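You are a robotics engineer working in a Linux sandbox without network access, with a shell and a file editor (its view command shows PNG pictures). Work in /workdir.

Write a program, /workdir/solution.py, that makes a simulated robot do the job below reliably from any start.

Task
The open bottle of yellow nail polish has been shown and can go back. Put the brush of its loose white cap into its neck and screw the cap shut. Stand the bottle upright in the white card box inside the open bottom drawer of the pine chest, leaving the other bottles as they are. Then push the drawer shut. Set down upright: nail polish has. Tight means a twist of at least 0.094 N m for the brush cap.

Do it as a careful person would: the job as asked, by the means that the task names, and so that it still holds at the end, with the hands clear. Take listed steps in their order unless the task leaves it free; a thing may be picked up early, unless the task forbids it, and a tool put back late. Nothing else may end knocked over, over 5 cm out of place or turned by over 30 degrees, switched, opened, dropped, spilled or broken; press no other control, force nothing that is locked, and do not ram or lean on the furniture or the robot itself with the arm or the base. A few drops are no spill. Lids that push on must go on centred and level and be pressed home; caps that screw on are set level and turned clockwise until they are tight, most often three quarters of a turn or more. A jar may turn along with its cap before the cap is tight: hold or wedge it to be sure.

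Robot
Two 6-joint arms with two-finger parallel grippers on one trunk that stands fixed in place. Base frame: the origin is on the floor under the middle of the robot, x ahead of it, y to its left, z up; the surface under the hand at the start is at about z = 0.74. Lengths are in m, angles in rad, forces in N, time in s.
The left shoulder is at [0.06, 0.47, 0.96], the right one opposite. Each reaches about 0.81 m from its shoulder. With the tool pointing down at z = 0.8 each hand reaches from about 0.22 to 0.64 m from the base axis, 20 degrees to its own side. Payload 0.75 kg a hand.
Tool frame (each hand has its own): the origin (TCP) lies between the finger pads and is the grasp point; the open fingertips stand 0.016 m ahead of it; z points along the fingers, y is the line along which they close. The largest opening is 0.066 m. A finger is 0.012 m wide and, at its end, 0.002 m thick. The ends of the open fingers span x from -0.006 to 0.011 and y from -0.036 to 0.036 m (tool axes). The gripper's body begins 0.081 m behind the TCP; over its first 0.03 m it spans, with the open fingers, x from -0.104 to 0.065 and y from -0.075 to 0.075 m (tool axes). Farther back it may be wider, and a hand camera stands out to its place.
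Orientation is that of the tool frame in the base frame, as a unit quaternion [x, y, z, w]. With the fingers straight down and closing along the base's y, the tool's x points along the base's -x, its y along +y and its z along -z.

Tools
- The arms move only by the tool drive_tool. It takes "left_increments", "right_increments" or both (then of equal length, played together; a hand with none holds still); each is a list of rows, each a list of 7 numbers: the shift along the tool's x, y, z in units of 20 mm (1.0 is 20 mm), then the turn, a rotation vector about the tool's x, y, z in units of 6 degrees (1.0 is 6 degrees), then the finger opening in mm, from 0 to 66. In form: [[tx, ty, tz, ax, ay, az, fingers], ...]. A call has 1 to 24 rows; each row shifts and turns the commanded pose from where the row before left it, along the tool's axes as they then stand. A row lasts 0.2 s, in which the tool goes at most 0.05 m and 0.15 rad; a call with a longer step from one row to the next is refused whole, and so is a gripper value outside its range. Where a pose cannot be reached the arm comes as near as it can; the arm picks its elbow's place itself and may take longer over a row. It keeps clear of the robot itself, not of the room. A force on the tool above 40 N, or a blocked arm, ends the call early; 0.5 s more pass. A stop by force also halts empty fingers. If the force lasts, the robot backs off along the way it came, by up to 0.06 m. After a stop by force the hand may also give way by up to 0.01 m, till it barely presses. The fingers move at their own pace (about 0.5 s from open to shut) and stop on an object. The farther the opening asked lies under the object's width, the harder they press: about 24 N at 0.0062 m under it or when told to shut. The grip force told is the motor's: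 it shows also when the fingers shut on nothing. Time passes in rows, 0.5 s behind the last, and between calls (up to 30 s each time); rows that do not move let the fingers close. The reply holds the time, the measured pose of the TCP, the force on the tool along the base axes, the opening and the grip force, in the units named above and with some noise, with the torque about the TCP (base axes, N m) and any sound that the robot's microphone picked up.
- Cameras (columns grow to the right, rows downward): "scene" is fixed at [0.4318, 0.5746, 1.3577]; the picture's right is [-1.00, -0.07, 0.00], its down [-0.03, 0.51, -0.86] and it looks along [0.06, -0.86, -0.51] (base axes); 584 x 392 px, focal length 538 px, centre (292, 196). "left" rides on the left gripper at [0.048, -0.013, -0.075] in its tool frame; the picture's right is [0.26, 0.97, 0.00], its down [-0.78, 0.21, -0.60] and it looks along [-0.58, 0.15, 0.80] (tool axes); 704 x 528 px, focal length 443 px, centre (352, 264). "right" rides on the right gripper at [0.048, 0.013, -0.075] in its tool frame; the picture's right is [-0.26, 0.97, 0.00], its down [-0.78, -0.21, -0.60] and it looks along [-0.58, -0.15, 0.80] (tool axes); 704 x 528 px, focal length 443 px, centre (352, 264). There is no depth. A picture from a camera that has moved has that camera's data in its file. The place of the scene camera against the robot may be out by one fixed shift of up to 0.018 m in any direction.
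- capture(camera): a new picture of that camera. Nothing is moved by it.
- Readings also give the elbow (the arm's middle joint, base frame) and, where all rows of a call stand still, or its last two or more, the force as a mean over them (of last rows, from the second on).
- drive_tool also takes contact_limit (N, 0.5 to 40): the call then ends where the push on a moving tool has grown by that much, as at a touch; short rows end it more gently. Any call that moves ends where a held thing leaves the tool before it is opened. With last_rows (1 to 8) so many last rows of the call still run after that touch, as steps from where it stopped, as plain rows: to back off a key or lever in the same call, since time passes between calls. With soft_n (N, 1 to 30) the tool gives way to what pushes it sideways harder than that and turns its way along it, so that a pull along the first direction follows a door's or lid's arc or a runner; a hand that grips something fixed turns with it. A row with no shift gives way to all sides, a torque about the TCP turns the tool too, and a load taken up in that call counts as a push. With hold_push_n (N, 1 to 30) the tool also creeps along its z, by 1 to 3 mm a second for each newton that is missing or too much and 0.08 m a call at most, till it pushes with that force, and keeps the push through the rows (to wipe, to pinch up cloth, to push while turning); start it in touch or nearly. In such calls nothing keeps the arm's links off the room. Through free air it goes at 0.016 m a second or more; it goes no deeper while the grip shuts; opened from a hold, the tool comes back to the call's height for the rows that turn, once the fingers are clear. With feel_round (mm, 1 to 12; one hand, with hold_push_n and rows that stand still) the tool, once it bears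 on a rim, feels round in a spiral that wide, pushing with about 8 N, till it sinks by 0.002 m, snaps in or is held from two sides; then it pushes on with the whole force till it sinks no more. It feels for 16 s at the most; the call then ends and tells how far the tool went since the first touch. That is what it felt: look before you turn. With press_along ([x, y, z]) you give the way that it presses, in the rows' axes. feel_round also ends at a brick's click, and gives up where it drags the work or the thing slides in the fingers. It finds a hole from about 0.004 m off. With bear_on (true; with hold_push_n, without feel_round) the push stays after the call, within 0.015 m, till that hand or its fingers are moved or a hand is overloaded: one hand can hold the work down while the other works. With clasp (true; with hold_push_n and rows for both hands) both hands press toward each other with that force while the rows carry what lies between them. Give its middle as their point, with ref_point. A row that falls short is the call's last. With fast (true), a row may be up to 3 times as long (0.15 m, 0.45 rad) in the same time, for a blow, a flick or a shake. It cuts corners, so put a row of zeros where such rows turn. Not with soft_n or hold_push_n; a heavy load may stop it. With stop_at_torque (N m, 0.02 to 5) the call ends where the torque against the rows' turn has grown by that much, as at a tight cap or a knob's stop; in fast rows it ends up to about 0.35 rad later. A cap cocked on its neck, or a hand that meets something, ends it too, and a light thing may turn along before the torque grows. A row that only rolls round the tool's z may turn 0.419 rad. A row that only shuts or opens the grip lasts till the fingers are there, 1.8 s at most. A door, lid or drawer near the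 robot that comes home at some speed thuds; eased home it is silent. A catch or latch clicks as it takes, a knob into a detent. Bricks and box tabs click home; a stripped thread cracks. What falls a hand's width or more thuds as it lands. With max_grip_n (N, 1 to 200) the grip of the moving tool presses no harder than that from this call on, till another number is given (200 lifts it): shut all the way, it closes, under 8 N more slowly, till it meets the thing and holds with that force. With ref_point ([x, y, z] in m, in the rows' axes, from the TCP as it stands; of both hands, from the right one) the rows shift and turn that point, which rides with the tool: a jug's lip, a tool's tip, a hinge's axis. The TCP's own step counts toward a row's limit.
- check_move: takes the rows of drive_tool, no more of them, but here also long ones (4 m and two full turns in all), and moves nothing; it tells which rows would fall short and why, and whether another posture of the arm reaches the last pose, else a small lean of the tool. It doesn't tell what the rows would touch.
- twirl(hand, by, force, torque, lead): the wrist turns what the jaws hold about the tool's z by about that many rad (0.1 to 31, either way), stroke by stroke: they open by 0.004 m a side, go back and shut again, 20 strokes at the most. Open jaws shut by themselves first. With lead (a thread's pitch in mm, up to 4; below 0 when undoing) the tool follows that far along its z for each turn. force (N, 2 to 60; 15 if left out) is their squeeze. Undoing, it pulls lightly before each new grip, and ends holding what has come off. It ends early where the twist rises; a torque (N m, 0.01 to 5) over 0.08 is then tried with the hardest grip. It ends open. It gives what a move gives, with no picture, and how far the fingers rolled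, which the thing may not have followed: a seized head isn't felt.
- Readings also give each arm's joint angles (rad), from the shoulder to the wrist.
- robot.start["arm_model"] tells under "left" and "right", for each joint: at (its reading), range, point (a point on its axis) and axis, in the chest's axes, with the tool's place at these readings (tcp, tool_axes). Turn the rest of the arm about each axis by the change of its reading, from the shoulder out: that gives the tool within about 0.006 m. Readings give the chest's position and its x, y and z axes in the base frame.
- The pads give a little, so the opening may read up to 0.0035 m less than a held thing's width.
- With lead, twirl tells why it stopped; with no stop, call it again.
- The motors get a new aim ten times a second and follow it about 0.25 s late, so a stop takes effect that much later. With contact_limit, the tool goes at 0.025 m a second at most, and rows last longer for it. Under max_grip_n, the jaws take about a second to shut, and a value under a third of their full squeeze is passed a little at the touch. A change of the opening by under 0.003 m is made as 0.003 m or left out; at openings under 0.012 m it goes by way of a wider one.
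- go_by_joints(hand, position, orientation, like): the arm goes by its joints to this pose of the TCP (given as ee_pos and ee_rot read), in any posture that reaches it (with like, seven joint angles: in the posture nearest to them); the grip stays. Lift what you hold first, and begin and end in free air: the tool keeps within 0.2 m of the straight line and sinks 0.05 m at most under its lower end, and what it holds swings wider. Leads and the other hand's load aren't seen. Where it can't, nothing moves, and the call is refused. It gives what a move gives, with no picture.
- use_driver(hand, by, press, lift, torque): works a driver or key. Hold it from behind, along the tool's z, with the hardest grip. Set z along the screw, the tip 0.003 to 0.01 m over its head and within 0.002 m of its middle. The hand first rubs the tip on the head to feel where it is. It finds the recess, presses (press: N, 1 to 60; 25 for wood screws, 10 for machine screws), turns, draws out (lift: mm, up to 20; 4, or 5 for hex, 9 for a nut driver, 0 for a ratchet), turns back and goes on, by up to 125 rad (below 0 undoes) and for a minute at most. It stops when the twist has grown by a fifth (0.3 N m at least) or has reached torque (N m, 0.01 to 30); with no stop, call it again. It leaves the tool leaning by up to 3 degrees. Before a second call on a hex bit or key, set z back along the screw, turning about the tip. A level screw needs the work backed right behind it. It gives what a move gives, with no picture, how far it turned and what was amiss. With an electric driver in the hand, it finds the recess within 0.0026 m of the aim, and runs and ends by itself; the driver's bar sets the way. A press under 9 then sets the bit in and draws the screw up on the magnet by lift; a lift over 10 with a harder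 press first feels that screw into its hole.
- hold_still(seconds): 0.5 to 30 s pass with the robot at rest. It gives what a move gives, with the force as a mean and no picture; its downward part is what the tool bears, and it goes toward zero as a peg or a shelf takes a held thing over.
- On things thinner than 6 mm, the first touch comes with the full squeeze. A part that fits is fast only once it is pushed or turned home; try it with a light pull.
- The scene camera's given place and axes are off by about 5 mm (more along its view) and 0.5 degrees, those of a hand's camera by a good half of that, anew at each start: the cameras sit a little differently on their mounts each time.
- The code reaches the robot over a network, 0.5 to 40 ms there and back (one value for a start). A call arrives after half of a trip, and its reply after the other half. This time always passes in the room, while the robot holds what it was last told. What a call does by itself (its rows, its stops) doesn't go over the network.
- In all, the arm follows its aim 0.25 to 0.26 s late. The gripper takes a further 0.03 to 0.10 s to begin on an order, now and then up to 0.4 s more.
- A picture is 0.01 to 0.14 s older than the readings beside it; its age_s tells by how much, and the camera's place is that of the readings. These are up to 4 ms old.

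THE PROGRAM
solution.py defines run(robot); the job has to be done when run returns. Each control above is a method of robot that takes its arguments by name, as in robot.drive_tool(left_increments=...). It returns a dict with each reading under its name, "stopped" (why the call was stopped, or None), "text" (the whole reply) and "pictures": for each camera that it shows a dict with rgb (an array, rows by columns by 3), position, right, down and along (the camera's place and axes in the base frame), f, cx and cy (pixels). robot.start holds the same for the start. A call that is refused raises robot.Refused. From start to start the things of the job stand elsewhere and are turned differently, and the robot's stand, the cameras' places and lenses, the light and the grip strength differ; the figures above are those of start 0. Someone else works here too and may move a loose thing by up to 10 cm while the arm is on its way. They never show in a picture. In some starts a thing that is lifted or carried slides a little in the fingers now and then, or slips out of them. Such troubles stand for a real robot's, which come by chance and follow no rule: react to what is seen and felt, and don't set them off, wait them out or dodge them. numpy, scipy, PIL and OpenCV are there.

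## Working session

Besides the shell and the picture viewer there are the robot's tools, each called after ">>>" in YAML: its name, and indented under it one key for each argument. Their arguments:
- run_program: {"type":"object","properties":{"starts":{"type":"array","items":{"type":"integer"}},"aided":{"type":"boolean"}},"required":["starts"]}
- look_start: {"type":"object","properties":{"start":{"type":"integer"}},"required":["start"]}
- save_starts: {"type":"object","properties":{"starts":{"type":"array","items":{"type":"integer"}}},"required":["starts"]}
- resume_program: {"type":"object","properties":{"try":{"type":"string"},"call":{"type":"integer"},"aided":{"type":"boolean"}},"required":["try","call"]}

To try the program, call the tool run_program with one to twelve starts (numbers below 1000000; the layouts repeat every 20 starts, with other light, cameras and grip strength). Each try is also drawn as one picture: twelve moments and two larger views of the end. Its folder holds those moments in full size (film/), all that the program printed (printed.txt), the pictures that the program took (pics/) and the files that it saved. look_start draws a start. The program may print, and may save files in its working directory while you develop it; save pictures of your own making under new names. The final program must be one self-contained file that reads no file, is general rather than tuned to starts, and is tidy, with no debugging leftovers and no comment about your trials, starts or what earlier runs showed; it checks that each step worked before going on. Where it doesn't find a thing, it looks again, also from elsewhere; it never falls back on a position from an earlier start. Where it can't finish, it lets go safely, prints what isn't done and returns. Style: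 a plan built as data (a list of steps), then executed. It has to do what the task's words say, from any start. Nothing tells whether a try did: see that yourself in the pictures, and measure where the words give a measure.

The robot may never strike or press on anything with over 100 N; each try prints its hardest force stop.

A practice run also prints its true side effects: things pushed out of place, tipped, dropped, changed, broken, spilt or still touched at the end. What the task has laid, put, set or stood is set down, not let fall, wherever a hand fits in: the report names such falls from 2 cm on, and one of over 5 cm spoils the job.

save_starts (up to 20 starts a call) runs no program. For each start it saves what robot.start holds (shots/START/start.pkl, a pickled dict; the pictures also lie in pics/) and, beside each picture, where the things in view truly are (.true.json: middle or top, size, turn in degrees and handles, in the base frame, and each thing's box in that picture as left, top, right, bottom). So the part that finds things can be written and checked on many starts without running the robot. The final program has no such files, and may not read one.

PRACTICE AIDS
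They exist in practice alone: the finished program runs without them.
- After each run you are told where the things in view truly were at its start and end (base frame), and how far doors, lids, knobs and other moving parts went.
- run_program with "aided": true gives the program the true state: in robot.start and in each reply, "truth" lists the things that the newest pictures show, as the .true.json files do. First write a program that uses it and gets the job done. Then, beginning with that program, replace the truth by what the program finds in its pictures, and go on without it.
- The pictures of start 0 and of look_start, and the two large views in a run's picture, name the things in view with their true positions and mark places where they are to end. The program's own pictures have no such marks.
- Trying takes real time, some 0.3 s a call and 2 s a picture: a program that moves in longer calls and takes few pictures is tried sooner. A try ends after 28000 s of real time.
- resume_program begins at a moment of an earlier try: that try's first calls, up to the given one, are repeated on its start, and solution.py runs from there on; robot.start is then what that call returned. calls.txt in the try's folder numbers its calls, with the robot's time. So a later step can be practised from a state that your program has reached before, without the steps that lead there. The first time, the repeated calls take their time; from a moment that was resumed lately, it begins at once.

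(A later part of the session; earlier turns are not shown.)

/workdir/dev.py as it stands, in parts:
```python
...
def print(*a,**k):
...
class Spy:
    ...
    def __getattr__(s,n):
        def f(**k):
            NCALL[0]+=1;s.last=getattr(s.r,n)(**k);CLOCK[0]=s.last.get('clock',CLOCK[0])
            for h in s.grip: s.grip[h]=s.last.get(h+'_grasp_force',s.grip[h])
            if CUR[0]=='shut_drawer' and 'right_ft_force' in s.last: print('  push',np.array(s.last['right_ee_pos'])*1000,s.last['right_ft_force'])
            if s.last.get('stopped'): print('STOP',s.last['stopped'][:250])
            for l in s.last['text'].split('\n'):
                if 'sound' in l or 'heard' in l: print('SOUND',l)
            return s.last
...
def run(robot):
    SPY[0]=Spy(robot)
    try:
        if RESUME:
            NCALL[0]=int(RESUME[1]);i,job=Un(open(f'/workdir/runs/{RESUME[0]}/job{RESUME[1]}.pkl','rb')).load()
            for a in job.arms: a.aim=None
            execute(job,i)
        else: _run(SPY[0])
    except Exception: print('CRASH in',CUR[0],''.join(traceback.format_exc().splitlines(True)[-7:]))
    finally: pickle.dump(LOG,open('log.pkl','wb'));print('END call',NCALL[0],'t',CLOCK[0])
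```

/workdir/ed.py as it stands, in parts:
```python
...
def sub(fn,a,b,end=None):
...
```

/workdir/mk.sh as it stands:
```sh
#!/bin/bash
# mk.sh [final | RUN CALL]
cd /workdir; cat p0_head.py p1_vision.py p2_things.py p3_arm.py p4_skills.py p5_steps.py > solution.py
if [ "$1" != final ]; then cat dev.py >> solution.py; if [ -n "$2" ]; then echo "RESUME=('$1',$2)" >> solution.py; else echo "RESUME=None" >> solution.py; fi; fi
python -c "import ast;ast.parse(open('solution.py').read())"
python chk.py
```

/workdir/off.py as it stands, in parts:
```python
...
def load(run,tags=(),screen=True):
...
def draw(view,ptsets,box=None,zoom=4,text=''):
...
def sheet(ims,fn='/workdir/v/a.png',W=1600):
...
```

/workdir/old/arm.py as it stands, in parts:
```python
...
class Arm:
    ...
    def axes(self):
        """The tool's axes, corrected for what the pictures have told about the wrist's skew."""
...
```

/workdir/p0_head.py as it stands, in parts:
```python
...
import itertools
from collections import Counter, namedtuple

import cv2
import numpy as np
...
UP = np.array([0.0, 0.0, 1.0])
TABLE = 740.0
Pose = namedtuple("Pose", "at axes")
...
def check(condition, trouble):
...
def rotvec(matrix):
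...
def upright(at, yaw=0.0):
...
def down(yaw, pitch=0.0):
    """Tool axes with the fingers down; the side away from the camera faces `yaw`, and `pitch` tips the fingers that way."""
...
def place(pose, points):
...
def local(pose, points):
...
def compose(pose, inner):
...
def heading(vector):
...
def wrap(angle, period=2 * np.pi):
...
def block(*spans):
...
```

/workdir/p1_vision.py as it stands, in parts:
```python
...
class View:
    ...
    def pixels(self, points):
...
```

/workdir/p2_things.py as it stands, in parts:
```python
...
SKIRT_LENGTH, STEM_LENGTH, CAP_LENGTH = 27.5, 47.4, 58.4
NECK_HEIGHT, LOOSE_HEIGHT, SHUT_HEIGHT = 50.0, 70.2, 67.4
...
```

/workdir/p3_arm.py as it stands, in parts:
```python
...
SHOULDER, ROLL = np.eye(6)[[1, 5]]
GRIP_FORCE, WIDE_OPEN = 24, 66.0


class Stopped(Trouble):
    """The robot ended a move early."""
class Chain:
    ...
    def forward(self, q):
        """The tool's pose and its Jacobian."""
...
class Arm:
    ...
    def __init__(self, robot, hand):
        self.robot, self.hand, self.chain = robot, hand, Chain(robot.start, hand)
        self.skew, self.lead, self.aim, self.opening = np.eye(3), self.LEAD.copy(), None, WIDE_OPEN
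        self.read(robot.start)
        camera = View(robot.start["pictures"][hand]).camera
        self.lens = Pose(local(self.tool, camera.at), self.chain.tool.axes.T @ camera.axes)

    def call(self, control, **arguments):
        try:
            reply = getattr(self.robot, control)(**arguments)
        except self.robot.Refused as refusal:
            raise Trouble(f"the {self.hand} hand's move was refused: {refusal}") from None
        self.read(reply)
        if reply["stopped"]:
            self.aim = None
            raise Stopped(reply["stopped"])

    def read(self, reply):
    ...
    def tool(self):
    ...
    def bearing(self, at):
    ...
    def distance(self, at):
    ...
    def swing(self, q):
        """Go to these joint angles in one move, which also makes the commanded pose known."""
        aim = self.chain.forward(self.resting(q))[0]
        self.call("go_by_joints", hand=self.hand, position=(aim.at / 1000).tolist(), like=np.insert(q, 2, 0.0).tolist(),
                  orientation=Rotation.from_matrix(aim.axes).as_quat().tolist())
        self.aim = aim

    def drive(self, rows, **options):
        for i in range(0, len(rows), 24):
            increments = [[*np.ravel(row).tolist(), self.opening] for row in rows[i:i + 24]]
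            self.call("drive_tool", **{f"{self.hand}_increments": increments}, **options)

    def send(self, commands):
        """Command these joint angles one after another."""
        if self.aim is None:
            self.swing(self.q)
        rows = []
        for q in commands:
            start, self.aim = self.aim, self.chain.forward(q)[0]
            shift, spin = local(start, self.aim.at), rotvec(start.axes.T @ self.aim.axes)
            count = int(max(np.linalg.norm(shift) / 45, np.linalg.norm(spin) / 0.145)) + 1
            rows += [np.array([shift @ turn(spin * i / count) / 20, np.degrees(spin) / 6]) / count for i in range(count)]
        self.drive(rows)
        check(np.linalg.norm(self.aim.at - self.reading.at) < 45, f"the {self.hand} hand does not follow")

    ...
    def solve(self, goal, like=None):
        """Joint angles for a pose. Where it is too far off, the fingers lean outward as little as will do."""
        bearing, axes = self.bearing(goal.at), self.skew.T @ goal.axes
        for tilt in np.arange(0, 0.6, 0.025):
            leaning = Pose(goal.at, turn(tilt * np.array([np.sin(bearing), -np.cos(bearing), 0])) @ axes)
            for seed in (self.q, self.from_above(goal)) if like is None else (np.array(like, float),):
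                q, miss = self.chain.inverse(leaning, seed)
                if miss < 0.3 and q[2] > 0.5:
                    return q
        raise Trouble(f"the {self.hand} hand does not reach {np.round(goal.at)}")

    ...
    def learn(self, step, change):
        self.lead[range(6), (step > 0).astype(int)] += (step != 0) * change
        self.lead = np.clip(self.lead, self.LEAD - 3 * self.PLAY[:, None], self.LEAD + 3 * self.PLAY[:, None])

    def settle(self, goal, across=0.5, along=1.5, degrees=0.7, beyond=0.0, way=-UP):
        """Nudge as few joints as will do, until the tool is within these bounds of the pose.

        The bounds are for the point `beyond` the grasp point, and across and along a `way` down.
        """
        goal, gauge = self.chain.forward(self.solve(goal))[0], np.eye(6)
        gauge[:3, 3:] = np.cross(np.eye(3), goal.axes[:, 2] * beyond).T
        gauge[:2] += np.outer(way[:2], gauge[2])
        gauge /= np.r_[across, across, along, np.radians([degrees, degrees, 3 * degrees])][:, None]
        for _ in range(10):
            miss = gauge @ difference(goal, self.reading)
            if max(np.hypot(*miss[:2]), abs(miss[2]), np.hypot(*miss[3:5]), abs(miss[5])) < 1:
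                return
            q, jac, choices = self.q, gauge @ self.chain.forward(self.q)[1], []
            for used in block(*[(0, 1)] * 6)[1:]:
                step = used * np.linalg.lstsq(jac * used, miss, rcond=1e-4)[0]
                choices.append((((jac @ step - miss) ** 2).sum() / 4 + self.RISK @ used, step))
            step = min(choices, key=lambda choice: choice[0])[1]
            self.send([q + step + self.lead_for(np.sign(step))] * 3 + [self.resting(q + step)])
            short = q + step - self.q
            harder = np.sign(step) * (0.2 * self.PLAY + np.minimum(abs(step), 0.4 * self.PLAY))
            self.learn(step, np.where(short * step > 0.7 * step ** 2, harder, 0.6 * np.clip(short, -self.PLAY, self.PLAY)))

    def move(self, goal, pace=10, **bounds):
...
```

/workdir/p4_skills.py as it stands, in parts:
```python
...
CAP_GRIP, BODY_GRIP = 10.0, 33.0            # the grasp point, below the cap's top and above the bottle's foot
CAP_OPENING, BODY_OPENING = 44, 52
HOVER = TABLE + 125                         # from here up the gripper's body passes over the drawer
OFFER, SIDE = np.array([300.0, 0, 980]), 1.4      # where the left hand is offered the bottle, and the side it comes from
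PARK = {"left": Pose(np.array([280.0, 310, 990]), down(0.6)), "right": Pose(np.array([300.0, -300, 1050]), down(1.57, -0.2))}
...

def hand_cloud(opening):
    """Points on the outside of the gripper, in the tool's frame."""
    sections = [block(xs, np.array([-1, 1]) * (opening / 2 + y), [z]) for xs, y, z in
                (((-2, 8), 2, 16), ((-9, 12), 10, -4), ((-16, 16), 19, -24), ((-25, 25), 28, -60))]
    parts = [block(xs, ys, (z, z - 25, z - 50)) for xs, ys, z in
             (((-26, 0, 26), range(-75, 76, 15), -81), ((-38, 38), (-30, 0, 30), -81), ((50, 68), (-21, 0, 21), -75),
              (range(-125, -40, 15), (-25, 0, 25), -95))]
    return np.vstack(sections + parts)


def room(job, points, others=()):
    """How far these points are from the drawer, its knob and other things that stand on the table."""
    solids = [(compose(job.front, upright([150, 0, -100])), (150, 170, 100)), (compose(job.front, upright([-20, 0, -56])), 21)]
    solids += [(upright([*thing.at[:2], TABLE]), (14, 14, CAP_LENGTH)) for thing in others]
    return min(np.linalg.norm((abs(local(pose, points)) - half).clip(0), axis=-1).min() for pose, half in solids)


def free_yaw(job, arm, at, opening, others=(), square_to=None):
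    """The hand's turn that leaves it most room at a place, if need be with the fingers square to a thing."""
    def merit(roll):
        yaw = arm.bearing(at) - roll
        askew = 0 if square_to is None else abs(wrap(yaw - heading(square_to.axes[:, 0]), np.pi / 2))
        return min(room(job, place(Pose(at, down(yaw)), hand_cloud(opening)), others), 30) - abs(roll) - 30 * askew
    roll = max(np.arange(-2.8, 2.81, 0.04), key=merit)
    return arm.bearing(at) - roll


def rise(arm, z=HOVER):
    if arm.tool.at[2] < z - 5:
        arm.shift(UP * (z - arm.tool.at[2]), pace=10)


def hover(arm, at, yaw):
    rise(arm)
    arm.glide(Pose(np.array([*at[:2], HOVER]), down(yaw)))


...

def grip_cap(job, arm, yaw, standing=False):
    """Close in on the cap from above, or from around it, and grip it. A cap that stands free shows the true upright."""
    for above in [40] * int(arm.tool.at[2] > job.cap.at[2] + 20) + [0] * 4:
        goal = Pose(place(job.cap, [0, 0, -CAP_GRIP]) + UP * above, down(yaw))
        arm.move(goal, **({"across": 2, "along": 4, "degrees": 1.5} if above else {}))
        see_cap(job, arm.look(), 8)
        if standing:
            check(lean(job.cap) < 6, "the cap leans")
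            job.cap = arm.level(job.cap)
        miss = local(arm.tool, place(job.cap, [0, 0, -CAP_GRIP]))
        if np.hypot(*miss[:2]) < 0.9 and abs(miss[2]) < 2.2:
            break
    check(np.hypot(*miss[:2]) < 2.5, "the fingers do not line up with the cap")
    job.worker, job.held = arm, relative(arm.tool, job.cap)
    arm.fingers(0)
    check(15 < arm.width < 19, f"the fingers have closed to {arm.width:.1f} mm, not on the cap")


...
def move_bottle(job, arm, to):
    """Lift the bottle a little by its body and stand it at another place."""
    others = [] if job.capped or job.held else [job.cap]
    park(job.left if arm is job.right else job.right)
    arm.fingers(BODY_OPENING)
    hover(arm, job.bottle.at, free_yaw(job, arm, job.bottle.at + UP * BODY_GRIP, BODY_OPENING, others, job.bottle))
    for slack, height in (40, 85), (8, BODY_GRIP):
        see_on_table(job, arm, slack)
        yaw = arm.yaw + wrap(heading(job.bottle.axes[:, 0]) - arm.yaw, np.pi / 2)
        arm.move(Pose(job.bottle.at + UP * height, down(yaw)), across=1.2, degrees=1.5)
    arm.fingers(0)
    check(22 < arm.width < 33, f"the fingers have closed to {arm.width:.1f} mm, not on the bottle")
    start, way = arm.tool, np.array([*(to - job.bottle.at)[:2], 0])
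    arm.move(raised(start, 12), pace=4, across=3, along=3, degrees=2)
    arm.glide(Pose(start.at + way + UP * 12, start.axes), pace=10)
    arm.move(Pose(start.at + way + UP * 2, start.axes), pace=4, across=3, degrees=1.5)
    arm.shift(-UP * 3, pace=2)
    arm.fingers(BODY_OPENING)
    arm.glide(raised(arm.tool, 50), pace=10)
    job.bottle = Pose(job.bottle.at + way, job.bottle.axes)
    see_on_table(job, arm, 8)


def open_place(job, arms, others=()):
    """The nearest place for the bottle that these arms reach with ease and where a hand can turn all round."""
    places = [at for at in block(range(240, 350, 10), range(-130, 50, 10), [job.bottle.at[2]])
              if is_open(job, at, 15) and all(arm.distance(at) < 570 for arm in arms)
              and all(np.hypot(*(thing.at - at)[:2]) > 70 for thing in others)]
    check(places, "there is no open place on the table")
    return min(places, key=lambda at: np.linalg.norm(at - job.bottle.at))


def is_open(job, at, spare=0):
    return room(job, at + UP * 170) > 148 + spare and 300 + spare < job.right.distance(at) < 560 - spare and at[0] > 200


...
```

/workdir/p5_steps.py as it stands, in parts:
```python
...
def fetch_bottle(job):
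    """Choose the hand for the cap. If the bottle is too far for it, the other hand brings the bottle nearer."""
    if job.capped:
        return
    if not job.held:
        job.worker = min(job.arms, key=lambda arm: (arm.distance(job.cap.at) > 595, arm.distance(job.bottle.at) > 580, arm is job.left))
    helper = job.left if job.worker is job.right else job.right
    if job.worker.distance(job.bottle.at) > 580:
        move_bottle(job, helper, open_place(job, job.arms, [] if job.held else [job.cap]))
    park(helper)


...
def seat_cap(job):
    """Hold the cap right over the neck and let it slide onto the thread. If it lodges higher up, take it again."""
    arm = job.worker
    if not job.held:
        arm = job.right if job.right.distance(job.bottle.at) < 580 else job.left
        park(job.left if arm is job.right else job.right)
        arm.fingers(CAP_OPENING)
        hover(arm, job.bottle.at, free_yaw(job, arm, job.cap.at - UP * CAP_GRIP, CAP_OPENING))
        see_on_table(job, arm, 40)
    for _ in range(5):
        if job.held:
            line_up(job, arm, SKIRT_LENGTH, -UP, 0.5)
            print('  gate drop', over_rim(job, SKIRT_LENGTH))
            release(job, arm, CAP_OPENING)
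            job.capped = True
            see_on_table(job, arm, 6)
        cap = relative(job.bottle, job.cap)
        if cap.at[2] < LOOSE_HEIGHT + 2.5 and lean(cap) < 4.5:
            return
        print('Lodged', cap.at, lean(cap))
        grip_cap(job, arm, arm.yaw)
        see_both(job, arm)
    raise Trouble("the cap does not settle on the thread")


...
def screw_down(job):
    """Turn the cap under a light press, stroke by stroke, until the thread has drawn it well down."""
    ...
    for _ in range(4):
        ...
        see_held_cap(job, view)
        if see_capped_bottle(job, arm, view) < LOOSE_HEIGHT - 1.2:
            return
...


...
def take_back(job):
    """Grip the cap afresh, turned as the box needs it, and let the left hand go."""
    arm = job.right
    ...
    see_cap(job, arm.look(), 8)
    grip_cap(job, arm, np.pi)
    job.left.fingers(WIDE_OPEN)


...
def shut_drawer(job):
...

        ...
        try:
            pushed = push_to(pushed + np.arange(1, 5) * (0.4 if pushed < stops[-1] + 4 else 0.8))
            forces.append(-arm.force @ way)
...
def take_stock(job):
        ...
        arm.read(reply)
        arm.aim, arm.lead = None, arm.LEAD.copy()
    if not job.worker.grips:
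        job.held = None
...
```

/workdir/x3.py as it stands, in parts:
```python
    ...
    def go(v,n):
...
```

```bash
cd /workdir && for s in 116 108 113; do echo == $s; sed -n '/== 16 /,/== 17 /p' runs/027_start$s/dev.txt | grep -E 'push|STOP|SOUND' | awk '/STOP|SOUND/{print substr($0,1,60);next}{gsub(/[][,]/," ");printf "%.0f:%.0f ",$2,$5}' | fold -w 220; echo; done
```

```text
== 116
16:0 333:11 320:1 320:2 354:4 383:-2 386:-6 389:-5 392:-6 395:-5 398:-6 402:-6 405:-6 408:-9 409:-16 412:-19 415:-19 418:-20 421:-19 424:-19 427:-19 430:-19 434:-19 438:-20 440:-19 444:-20 447:-20 451:-21 453:-20 457:-20
 460:-19 463:-20 466:-21 470:-19 473:-21 476:-21 479:-20 482:-21 486:-21 490:-21 492:-20 495:-19 499:-22 502:-22 505:-21 508:-22 512:-22 515:-21 518:-22 521:-21 524:-21 528:-22 531:-22 534:-21 538:-21 541:-21 544:-22 548
:-23 550:-22 553:-23 557:-22 560:-22 563:-24 567:-23 570:-24 574:-22 576:-24 580:-22 584:-23 586:-24 589:-24 592:-24 596:-23 599:-23 603:-24 606:-24 610:-24 613:-24 616:-24 619:-24 622:-25 626:-24 629:-25 632:-25 636:-25
 638:-25 641:-24 644:-25 648:-26 651:-26 655:-25 658:-26 661:-26 662:-8 STOP stopped in row 4 (right hand): the force on the tool pa
661:1 656:14 657:-13 658:-14 659:-13 661:-20 662:-23 662:-28 662:-8 STOP stopped in row 4 (right hand): the force on the tool pa
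662:3 657:16 657:-14 658:-13 660:-14 661:-18 662:-30 
== 108
16:0 375:14 368:-2 367:3 406:12 435:-4 439:-8 441:-9 445:-8 448:-8 451:-8 454:-9 458:-9 461:-9 463:-15 464:-19 467:-22 470:-19 472:-21 476:-21 480:-21 484:-21 487:-21 490:-21 494:-22 497:-21 499:-21 502:-21 505:-22 509:-
22 512:-21 516:-22 519:-22 522:-21 525:-23 528:-22 531:-22 535:-22 538:-23 541:-22 545:-22 548:-22 551:-22 554:-23 557:-23 561:-23 564:-22 567:-23 571:-24 573:-23 576:-23 581:-23 584:-23 587:-24 590:-24 593:-23 595:-24 5
99:-24 602:-24 606:-24 610:-24 612:-23 615:-25 618:-25 623:-25 626:-25 628:-25 632:-24 635:-25 638:-25 641:-25 644:-25 647:-25 652:-25 655:-26 658:-26 661:-26 665:-25 667:-26 670:-26 674:-26 676:-28 680:-25 684:-27 686:-
27 690:-28 694:-28 696:-27 700:-27 703:-27 707:-28 710:-28 713:-28 716:-37 714:18 716:-16 716:-30 716:-4 STOP stopped in row 4 (right hand): the force on the tool pa

== 113
16:0 375:14 369:0 369:1 407:11 436:3 435:-5 440:-8 444:-9 448:-8 452:-8 455:-9 458:-9 461:-9 462:-19 466:-19 468:-20 471:-21 474:-21 477:-20 481:-21 484:-20 487:-21 491:-21 494:-21 498:-20 500:-21 503:-20 506:-21 511:-21
 513:-21 516:-22 519:-21 523:-20 526:-21 529:-22 533:-22 536:-20 538:-21 542:-22 544:-22 549:-22 551:-20 555:-22 558:-22 561:-22 564:-22 568:-23 571:-22 574:-23 578:-23 581:-22 583:-23 587:-23 591:-23 593:-23 596:-23 599
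:-24 604:-23 606:-23 608:-24 612:-23 616:-23 620:-23 624:-24 626:-23 630:-23 632:-24 635:-24 638:-25 641:-24 644:-24 648:-24 651:-24 654:-24 657:-24 661:-25 664:-25 668:-25 670:-25 673:-25 677:-25 680:-26 683:-25 687:-26
 690:-25 694:-26 697:-26 700:-26 704:-26 706:-26 709:-27 713:-27 715:-36 712:15 714:-18 715:-35 
```

View /workdir/runs/027_start116/film.png

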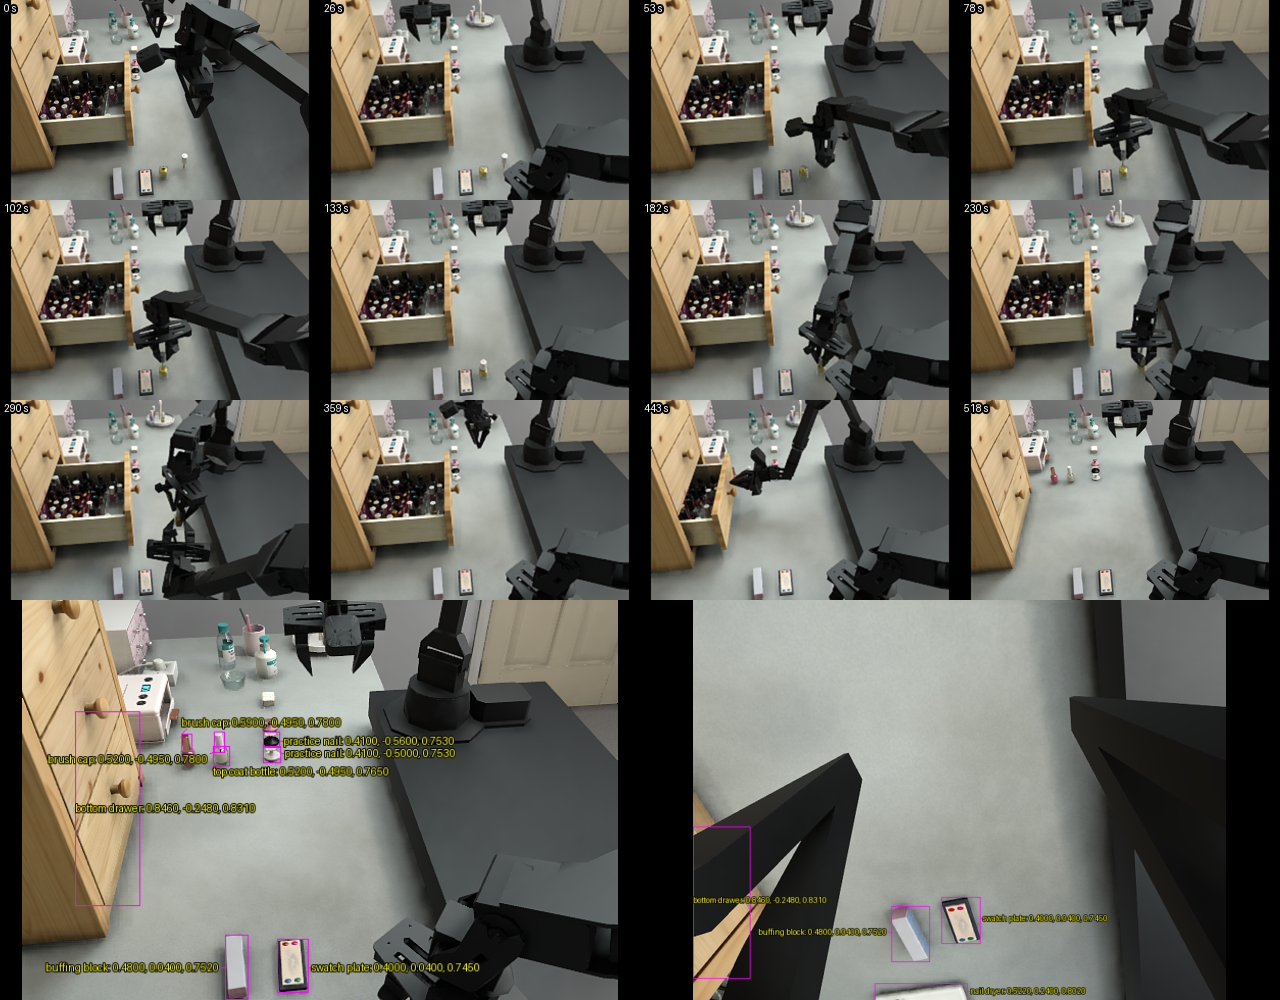

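```bash
cd /workdir && mkdir -p old/v27 && cp p*.py dev.py old/v27/
python - <<'E'
from ed import *
f='p3_arm.py'
sub(f,'''GRIP_FORCE, WIDE_OPEN = 24, 66.0
''','''GRIP_FORCE, WIDE_OPEN = 24, 66.0
LEAST_BEND = 0.72                           # at a straighter elbow the joints' friction reads as a great force
''')
sub(f,'''        self.skew, self.lead, self.aim, self.opening = np.eye(3), self.LEAD.copy(), None, WIDE_OPEN
        self.read(robot.start)
''','''        self.skew, self.lead, self.opening = np.eye(3), self.LEAD.copy(), WIDE_OPEN
        self.read(robot.start)
        self.aim, self.adrift, self.fell_short = self.reading, True, False
''')
sub(f,'''        if reply["stopped"]:
            self.aim = None
            raise Stopped(reply["stopped"])
''','''        self.fell_short = f"{self.hand} hand out of reach" in reply["text"]
        if reply["stopped"] or self.fell_short:
            self.aim, self.adrift = self.reading, True
        if reply["stopped"]:
            raise Stopped(reply["stopped"])
''')
sub(f,'''        self.aim = aim

''','''        self.aim, self.adrift = aim, False

''')
sub(f,'''            self.call("drive_tool", **{f"{self.hand}_increments": increments}, **options)
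''','''            self.call("drive_tool", **{f"{self.hand}_increments": increments}, **options)
            if self.fell_short:
                return
''')
sub(f,'''        if self.aim is None:
            self.swing(self.q)
        rows = []
''','''        if self.adrift:
            with suppress(Trouble):
                self.swing(self.q)
        rows, aim = [], self.aim
''')
sub(f,'''            start, self.aim = self.aim, self.chain.forward(q)[0]
            shift, spin = local(start, self.aim.at), rotvec(start.axes.T @ self.aim.axes)
''','''            start, aim = aim, self.chain.forward(q)[0]
            shift, spin = local(start, aim.at), rotvec(start.axes.T @ aim.axes)
''')
sub(f,'''        self.drive(rows)
        check(np.linalg.norm(self.aim.at - self.reading.at) < 45,''','''        self.aim = aim
        self.drive(rows)
        check(np.linalg.norm(aim.at - self.reading.at) < 45,''')
sub(f,'q[2] > 0.5:','q[2] > LEAST_BEND:')
sub(f,'''        self.lead[range(6), (step > 0).astype(int)] += (step != 0) * change
''','''        self.lead[range(6), (step > 0).astype(int)] += (step != 0) * change * (not self.fell_short)
''')
sub(f,'''            short = q + step - self.q
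''','''            if self.fell_short:
                return
            short = q + step - self.q
''')
sub('p0_head.py','from collections import Counter, namedtuple\n','from collections import Counter, namedtuple\nfrom contextlib import suppress\n')

f='p4_skills.py'
sub(f,'''OFFER, SIDE =''','''REACH = 570                                 # from the shoulder, for a hand that holds the cap upright over the bottle
PLATE = upright([0, 0, TABLE]), (180, 800, 97)    # the robot's own base, with the margin that the arms keep from it
OFFER, SIDE =''')
sub(f,'def hand_cloud','''def hand_cloud(opening):
    """Points on the outside of the gripper, in the tool's frame."""
    sections = [block(xs, np.array([-1, 1]) * (opening / 2 + y), [z]) for xs, y, z in
                (((-2, 8), 2, 16), ((-9, 12), 10, -4), ((-16, 16), 19, -24), ((-21, 21), 23, -40), ((-25, 25), 26, -60))]
    parts = [block(xs, ys, (z, z - 25, z - 50)) for xs, ys, z in
             (((-26, 0, 26), range(-75, 76, 15), -79), ((-38, 38), (-30, 0, 30), -88), ((50, 66), (-21, 0, 21), -72),
              (range(-120, -40, 15), (-25, 0, 25), -95))]
    return np.vstack(sections + parts)


def gap(points, solids):
    """How far the points keep from these boxes; below 0 if they reach into one."""
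    beyond = np.vstack([abs(local(pose, points)) - half for pose, half in solids])
    return (np.linalg.norm(beyond.clip(0), axis=1) + beyond.max(1).clip(max=0)).min()


def drawer_and_knob(job):
    return [(compose(job.front, upright([150, 0, -100])), (150, 170, 100)), (compose(job.front, upright([-20, 0, -56])), 21)]


def room(job, tool, opening, others=()):
    """How far a hand at this pose keeps from the drawer, the robot's base and other things that stand on the table."""
    standing = [(upright([*thing.at[:2], TABLE]), (14, 14, CAP_LENGTH)) for thing in others]
    return gap(place(tool, hand_cloud(opening)), [*drawer_and_knob(job), PLATE, *standing])


def free_yaw(job, arm, at, opening, others=(), square_to=None, near=None):
    """The hand's turn that leaves it most room at a place, if need be with the fingers square to a thing."""
    def merit(yaw):
        askew = 0 if square_to is None else abs(wrap(yaw - heading(square_to.axes[:, 0]), np.pi / 2))
        clear = room(job, Pose(at, down(yaw)), opening, others)
        return min(clear, 30) + 5 * min(clear, 6) - abs(yaw - arm.bearing(at)) - 30 * askew
    return max((yaw for yaw in arm.bearing(at) + np.arange(-2.8, 2.81, 0.04) if near is None or abs(wrap(yaw - near)) < 0.6), key=merit)


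''','def rise(')
sub(f,'def grip_cap(job, arm, yaw, standing=False):','def grip_cap(job, arm, yaw, pitch=0.0, standing=False):')
sub(f,'+ UP * above, down(yaw))','+ UP * above, down(yaw, pitch))')
sub(f,'''    hover(arm, job.bottle.at, free_yaw(job, arm, job.bottle.at + UP * BODY_GRIP, BODY_OPENING, others, job.bottle))
''','''    hover(arm, job.bottle.at, free_yaw(job, arm, job.bottle.at + UP * BODY_GRIP, BODY_OPENING, others, job.bottle))
''')
sub(f,'''        yaw = arm.yaw + wrap(heading(job.bottle.axes[:, 0]) - arm.yaw, np.pi / 2)
        arm.move(Pose(job.bottle.at + UP * height, down(yaw)), across=1.2, degrees=1.5)
''','''        at = np.maximum(job.bottle.at, [PLATE[1][0] + 28, -np.inf, -np.inf])
        yaw = free_yaw(job, arm, at + UP * BODY_GRIP, BODY_OPENING, others, job.bottle, near=arm.yaw)
        arm.move(Pose(at + UP * height, down(yaw)), across=1.2, degrees=1.5)
''')
sub(f,'check(22 < arm.width < 33,','check(22 < arm.width < 35,')
sub(f,'all(arm.distance(at) < 570 for arm in arms)','all(arm.distance(at) < REACH - 10 for arm in arms)')
sub(f,'''    return room(job, at + UP * 170) > 148 + spare and 300 + spare < job.right.distance(at) < 560 - spare and at[0] > 200''',
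'''    margins = gap([at + UP * 170], drawer_and_knob(job)) - 145, at[0] - PLATE[1][0] - 52, 130 - abs(job.right.distance(at) - 430)
    return min(margins) > spare''')

f='p5_steps.py'
s=open(f).read().replace('job.bottle.at) > 580','job.bottle.at) > REACH').replace('job.bottle.at) < 580','job.bottle.at) < REACH');open(f,'w').write(s)
sub(f,'< LOOSE_HEIGHT - 1.2:','< LOOSE_HEIGHT - 0.9:')
sub(f,'''    """Grip the cap afresh, turned as the box needs it, and let the left hand go."""''','''    """Grip the cap afresh, turned as the box needs it and leaning out for reach, and let the left hand go."""''')
sub(f,'grip_cap(job, arm, np.pi)','grip_cap(job, arm, np.pi, -0.1)')
sub(f,'(0.4 if pushed < stops[-1] + 4 else 0.8)','(0.25 if stops[-1] - 2 < pushed < stops[-1] + 4 else 0.8)')
sub(f,'''        arm.aim, arm.lead = None, arm.LEAD.copy()
''','''        arm.adrift, arm.lead = True, arm.LEAD.copy()
''')
f='dev.py'
sub(f,"for a in job.arms: a.aim=None","for a in job.arms: a.adrift=True;a.fell_short=False;a.read(robot.start);a.aim=a.reading")
sub(f,"                if 'sound' in l","                if 'out of reach' in l: print('SHORT',CUR[0],l[-100:])\n                if 'sound' in l")
E
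./mk.sh; python - <<'E'
from off import *
vs=load('027_start110',['find_things'],screen=False)
print([ (v.tag,v.tool.at) for v in vs])
ims=[]
for v in vs[1:7]:
    p=v.pixels(np.array([[345,28,753.]]))[0].astype(int)
    ims.append(draw(v,[],np.r_[p-70,p+70],3,v.tag))
sheet(ims,W=1300)
E
```

```text
[('find_things.6', array([ 299.9, -170.4, 1048.6])), ('find_things.31', array([ 298.2, -168.9, 1045.8])), ('find_things.32', array([ 268.9, -120.6, 1016.6])), ('find_things.33', array([331.9, -89.8, 997.4])), ('find_things.34', array([ 298.5, -330.6, 1059.7])), ('find_things.35', array([289.3, -39. , 998.8])), ('find_things.36', array([ 300. ,  220. , 1026.4])), ('find_things.37', array([ 298.4, -169.4, 1046. ])), ('find_things.38', array([ 269.9, -120.5, 1016.6])), ('find_things.39', array([332. , -89. , 997.3])), ('find_things.40', array([ 297.8, -330.8, 1059.3])), ('find_things.41', array([ 290. ,  -40.2, 1003.1])), ('find_things.42', array([ 300.3,  220.5, 1026.6])), ('find_things.43', array([ 299.6, -168.6, 1046.1])), ('find_things.44', array([ 268.7, -121.2, 1015.7])), ('find_things.45', array([330.4, -90.5, 997.4])), ('find_things.46', array([ 298.7, -331.1, 1059.3])), ('find_things.47', array([289.6, -40.1, 997.8])), ('find_things.48', array([ 300.8,  220.4, 1026.8])), ('find_things.49', array([ 299. , -170.9, 1045.6])), ('find_things.50', array([ 268.9, -120.2, 1014.1])), ('find_things.51', array([331.4, -90.2, 998.2])), ('find_things.52', array([ 298.8, -330.3, 1059.2])), ('find_things.53', array([290. , -38.3, 998.6])), ('find_things.54', array([ 300.7,  220.2, 1026.7]))]
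```

View /workdir/v/a.png

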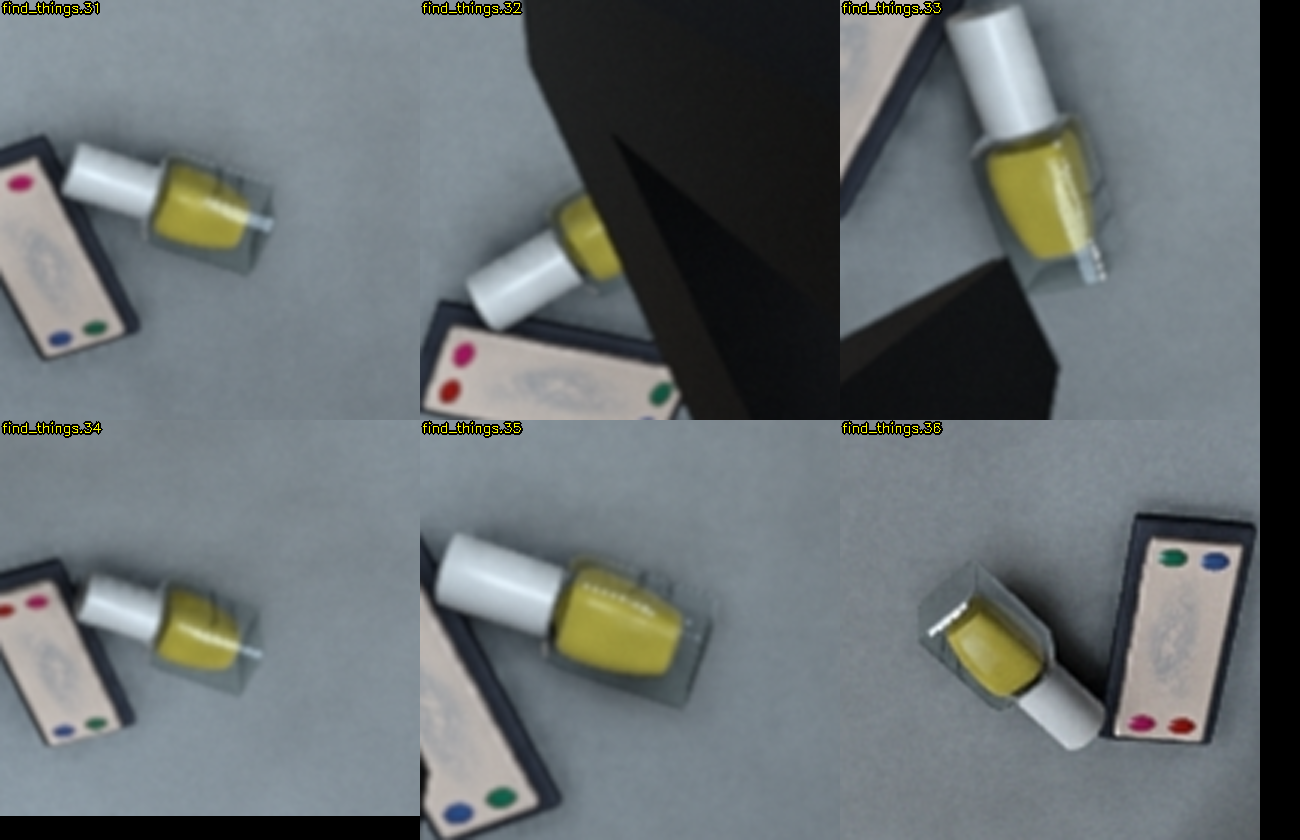

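>>> run_program:
  starts: [105,109,120,121,124,126,127,131,132,134,137,138]
  aided: true

```text
start 105: the program ran to its end; ended at 532 s after 366 calls; force stops 3, the hardest at 40 N; side effects: none; picture: runs/031_start105/film.png
truly, at the start (base frame, m): nail polish bottle middle [0.389, -0.05, 0.765], turned -116.0 degrees; white card box top [0.535, -0.152, 0.802], turned -93.0 degrees; bottom drawer middle [0.643, -0.198, 0.831], slid to 0.253 (shut 0.0, open 0.27); brush cap middle [0.33, 0.05, 0.769], turned -90.0 degrees; brush cap middle [0.517, -0.229, 0.84], turned -94.0 degrees; brush cap middle [0.552, -0.075, 0.84], turned -94.0 degrees; swatch plate middle [0.45, 0.09, 0.745], turned -90.0 degrees; brush cap middle [0.545, -0.221, 0.84], turned -94.0 degrees; nail polish bottle middle [0.517, -0.229, 0.827], turned -94.0 degrees; nail polish bottle middle [0.552, -0.075, 0.827], turned -94.0 degrees; brush cap middle [0.545, -0.312, 0.836], turned -60.0 degrees; nail polish bottle middle [0.545, -0.221, 0.827], turned -94.0 degrees; brush cap middle [0.592, -0.216, 0.843], turned -98.0 degrees; card box middle [0.535, -0.152, 0.818], turned -93.0 degrees; buffing block middle [0.53, 0.09, 0.752], turned -86.0 degrees; brush cap middle [0.595, -0.161, 0.843], turned -80.0 degrees
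truly, at the end (base frame, m): nail polish bottle middle [0.788, -0.135, 0.827], turned 81.0 degrees; bottom drawer middle [0.896, -0.198, 0.831], slid to -0.0 (shut 0.0, open 0.27); brush cap middle [0.49, 0.415, 0.779], turned -90.0 degrees; brush cap middle [0.46, 0.47, 0.779], turned -90.0 degrees; settled polish bottle middle [0.49, 0.415, 0.765], turned -90.0 degrees; settled polish bottle middle [0.46, 0.47, 0.765], turned -90.0 degrees; swatch plate middle [0.45, 0.09, 0.745], turned -90.0 degrees; practice nail middle [0.46, -0.45, 0.753], turned -90.0 degrees; nail dryer middle [0.572, 0.29, 0.802], turned -90.0 degrees; face cloth middle [0.302, 0.588, 0.743], its own corners [[0.18, 0.69, 0.744], [0.198, 0.474, 0.743], [0.417, 0.49, 0.743], [0.4, 0.707, 0.743]], 100% lying open; practice nail middle [0.46, -0.51, 0.753], turned -90.0 degrees; mix key middle [0.573, 0.486, 0.78], slid to -0.0 (shut 0.0, open 0.002); nail dryer switch middle [0.605, 0.24, 0.758], turned to -11.0 degrees (shut -11.0, open 11.0); buffing block middle [0.53, 0.09, 0.752], turned -86.0 degrees; top coat bottle middle [0.57, -0.445, 0.765], turned -90.0 degrees; practice nail middle [0.46, -0.57, 0.753], turned -90.0 degrees
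truly, parts that move: bottom drawer slides from 0 (shut) to 270 (open) mm: 253 at the start, -0 to 253 on the way, -0 at the end; dryer fan turns from 0 (shut) to 360 (open) degrees: 0 at the start, 0 to 0 on the way, 0 at the end; mix key slides from 0 (shut) to 2 (open) mm: -0 at the start, -0 to -0 on the way, -0 at the end; nail dryer switch turns from -11 (shut) to 11 (open) degrees: -11 at the start, -11 to -11 on the way, -11 at the end; mixer cup turns from 0 (shut) to 360 (open) degrees: 0 at the start, 0 to 0 on the way, 0 at the end
STOP stopped in row 4 (right hand): the force on the tool passed its limit at 40 N (the readings are from after the stop); the commanded pose is now the measured one
STOP stopped in row 4 (right hand): the force on the tool passed its limit at 40 N (the readings are from after the stop); the commanded pose is now the measured one
STOP stopped in row 3 (right hand): the force on the tool passed its limit at 40 N (the readings are from after the stop); the commanded pose is now the measured one
The bottle is shut tight and stands in the card box, and the drawer is shut.
END call 366 t 532.3

start 109: the program ran to its end; ended at 439 s after 306 calls; force stops 1, the hardest at 46 N; side effects: none; picture: runs/031_start109/film.png
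truly, at the start (base frame, m): nail polish bottle middle [0.261, -0.003, 0.765], turned 45.0 degrees; white card box top [0.535, -0.202, 0.802], turned -93.0 degrees; bottom drawer middle [0.643, -0.248, 0.831], slid to 0.253 (shut 0.0, open 0.27); brush cap middle [0.33, 0.0, 0.769], turned -90.0 degrees; swatch plate middle [0.45, 0.04, 0.745], turned -90.0 degrees; brush cap middle [0.517, -0.279, 0.84], turned -94.0 degrees; brush cap middle [0.552, -0.125, 0.84], turned -94.0 degrees; brush cap middle [0.545, -0.271, 0.84], turned -94.0 degrees; buffing block middle [0.53, 0.04, 0.752], turned -86.0 degrees; nail polish bottle middle [0.517, -0.279, 0.827], turned -94.0 degrees; brush cap middle [0.545, -0.362, 0.836], turned -60.0 degrees; brush cap middle [0.592, -0.266, 0.843], turned -98.0 degrees; nail polish bottle middle [0.545, -0.271, 0.827], turned -94.0 degrees; brush cap middle [0.581, -0.319, 0.833], turned -120.0 degrees; brush cap middle [0.589, -0.294, 0.833], turned -50.0 degrees; brush cap middle [0.595, -0.211, 0.843], turned -80.0 degrees
truly, at the end (base frame, m): nail polish bottle middle [0.793, -0.178, 0.827], turned -100.0 degrees; bottom drawer middle [0.896, -0.248, 0.831], slid to -0.0 (shut 0.0, open 0.27); nail dryer middle [0.572, 0.24, 0.802], turned -90.0 degrees; practice nail middle [0.46, -0.5, 0.753], turned -90.0 degrees; swatch plate middle [0.45, 0.04, 0.745], turned -90.0 degrees; brush cap middle [0.57, -0.495, 0.78], turned -90.0 degrees; practice nail middle [0.46, -0.56, 0.753], turned -90.0 degrees; top coat bottle middle [0.57, -0.495, 0.765], turned -90.0 degrees; buffing block middle [0.53, 0.04, 0.752], turned -86.0 degrees
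truly, parts that move: bottom drawer slides from 0 (shut) to 270 (open) mm: 253 at the start, -0 to 253 on the way, -0 at the end
STOP stopped in row 4 (right hand): the force on the tool passed its limit at 46 N (the readings are from after the stop); the commanded pose is now the measured one
The bottle is shut tight and stands in the card box, and the drawer is shut.
END call 306 t 439.0

start 120: the program ran to its end; ended at 524 s after 378 calls; force stops 3, the hardest at 61 N; side effects: none; picture: runs/031_start120/film.png
truly, at the start (base frame, m): nail polish bottle middle [0.3, -0.036, 0.765], turned 10.0 degrees; white card box top [0.535, -0.202, 0.802], turned -93.0 degrees; bottom drawer middle [0.643, -0.248, 0.831], slid to 0.253 (shut 0.0, open 0.27); brush cap middle [0.545, -0.362, 0.836], turned -60.0 degrees; brush cap middle [0.517, -0.279, 0.84], turned -94.0 degrees; brush cap middle [0.545, -0.271, 0.84], turned -94.0 degrees; nail polish bottle middle [0.545, -0.362, 0.823], turned -60.0 degrees; brush cap middle [0.594, -0.362, 0.833], turned -90.0 degrees; brush cap middle [0.581, -0.319, 0.833], turned -120.0 degrees; nail polish bottle middle [0.517, -0.279, 0.827], turned -94.0 degrees; brush cap middle [0.33, 0.0, 0.769], turned -90.0 degrees; brush cap middle [0.589, -0.294, 0.833], turned -50.0 degrees; nail polish bottle middle [0.545, -0.271, 0.827], turned -94.0 degrees; brush cap middle [0.592, -0.266, 0.843], turned -98.0 degrees; brush cap middle [0.607, -0.313, 0.833], turned -90.0 degrees; nail polish bottle middle [0.594, -0.362, 0.821], turned -90.0 degrees
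truly, at the end (base frame, m): nail polish bottle middle [0.791, -0.185, 0.827], turned 171.0 degrees; bottom drawer middle [0.896, -0.248, 0.831], slid to -0.0 (shut 0.0, open 0.27); brush cap middle [0.46, 0.42, 0.779], turned -90.0 degrees; brush cap middle [0.49, 0.365, 0.779], turned -90.0 degrees; settled polish bottle middle [0.46, 0.42, 0.765], turned -90.0 degrees; settled polish bottle middle [0.49, 0.365, 0.765], turned -90.0 degrees; face cloth middle [0.302, 0.538, 0.743], its own corners [[0.18, 0.64, 0.744], [0.198, 0.424, 0.743], [0.417, 0.44, 0.743], [0.4, 0.657, 0.743]], 100% lying open; mix key middle [0.573, 0.436, 0.78], slid to -0.0 (shut 0.0, open 0.002); nail dryer middle [0.572, 0.24, 0.802], turned -90.0 degrees; practice nail middle [0.46, -0.5, 0.753], turned -90.0 degrees; swatch plate middle [0.45, 0.04, 0.745], turned -90.0 degrees; nail dryer switch middle [0.605, 0.19, 0.758], turned to -11.0 degrees (shut -11.0, open 11.0); practice nail middle [0.46, -0.56, 0.753], turned -90.0 degrees; mixer cup middle [0.632, 0.46, 0.796], turned to 0.0 degrees (shut 0.0, open 360.0); polish mixer middle [0.62, 0.46, 0.761], turned -90.0 degrees; buffing block middle [0.53, 0.04, 0.752], turned -86.0 degrees
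truly, parts that move: bottom drawer slides from 0 (shut) to 270 (open) mm: 253 at the start, -0 to 253 on the way, -0 at the end; mix key slides from 0 (shut) to 2 (open) mm: -0 at the start, -0 to -0 on the way, -0 at the end; dryer fan turns from 0 (shut) to 360 (open) degrees: 0 at the start, 0 to 0 on the way, 0 at the end; nail dryer switch turns from -11 (shut) to 11 (open) degrees: -11 at the start, -11 to -11 on the way, -11 at the end; mixer cup turns from 0 (shut) to 360 (open) degrees: 0 at the start, 0 to 0 on the way, 0 at the end
Lodged [-2.8 -4.9 78.1] 7.198811075242312
Lodged [-0.7 -4.5 78.8] 5.5699424310122225
Lodged [ 2.6  2.4 77.6] 5.226480271858913
STOP stopped in row 4 (right hand): the force on the tool passed its limit at 61 N (the readings are from after the stop); the commanded pose is now the measured one
STOP stopped in row 2 (right hand): the force on the tool passed its limit at 40 N (the readings are from after the stop); the commanded pose is now the measured one
STOP stopped in row 3 (right hand): the force on the tool passed its limit at 40 N (the readings are from after the stop); the commanded pose is now the measured one
The bottle is shut tight and stands in the card box, and the drawer is shut.
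END call 378 t 523.8

start 121: the program ran to its end; ended at 442 s after 305 calls; force stops 3, the hardest at 52 N; side effects: none; picture: runs/031_start121/film.png
truly, at the start (base frame, m): nail polish bottle middle [0.233, -0.009, 0.765], turned 99.0 degrees; white card box top [0.536, -0.202, 0.802], turned -93.0 degrees; bottom drawer middle [0.643, -0.247, 0.831], slid to 0.253 (shut 0.0, open 0.27); brush cap middle [0.517, -0.279, 0.84], turned -94.0 degrees; brush cap middle [0.545, -0.271, 0.84], turned -94.0 degrees; nail polish bottle middle [0.517, -0.279, 0.827], turned -94.0 degrees; brush cap middle [0.33, 0.0, 0.769], turned -90.0 degrees; brush cap middle [0.545, -0.362, 0.836], turned -60.0 degrees; nail polish bottle middle [0.545, -0.271, 0.827], turned -94.0 degrees; card box middle [0.536, -0.202, 0.818], turned -93.0 degrees; brush cap middle [0.592, -0.266, 0.843], turned -98.0 degrees; brush cap middle [0.552, -0.125, 0.84], turned -94.0 degrees; brush cap middle [0.595, -0.21, 0.843], turned -80.0 degrees; brush cap middle [0.581, -0.319, 0.833], turned -120.0 degrees; brush cap middle [0.589, -0.294, 0.833], turned -50.0 degrees; brush cap middle [0.605, -0.239, 0.843], turned -90.0 degrees
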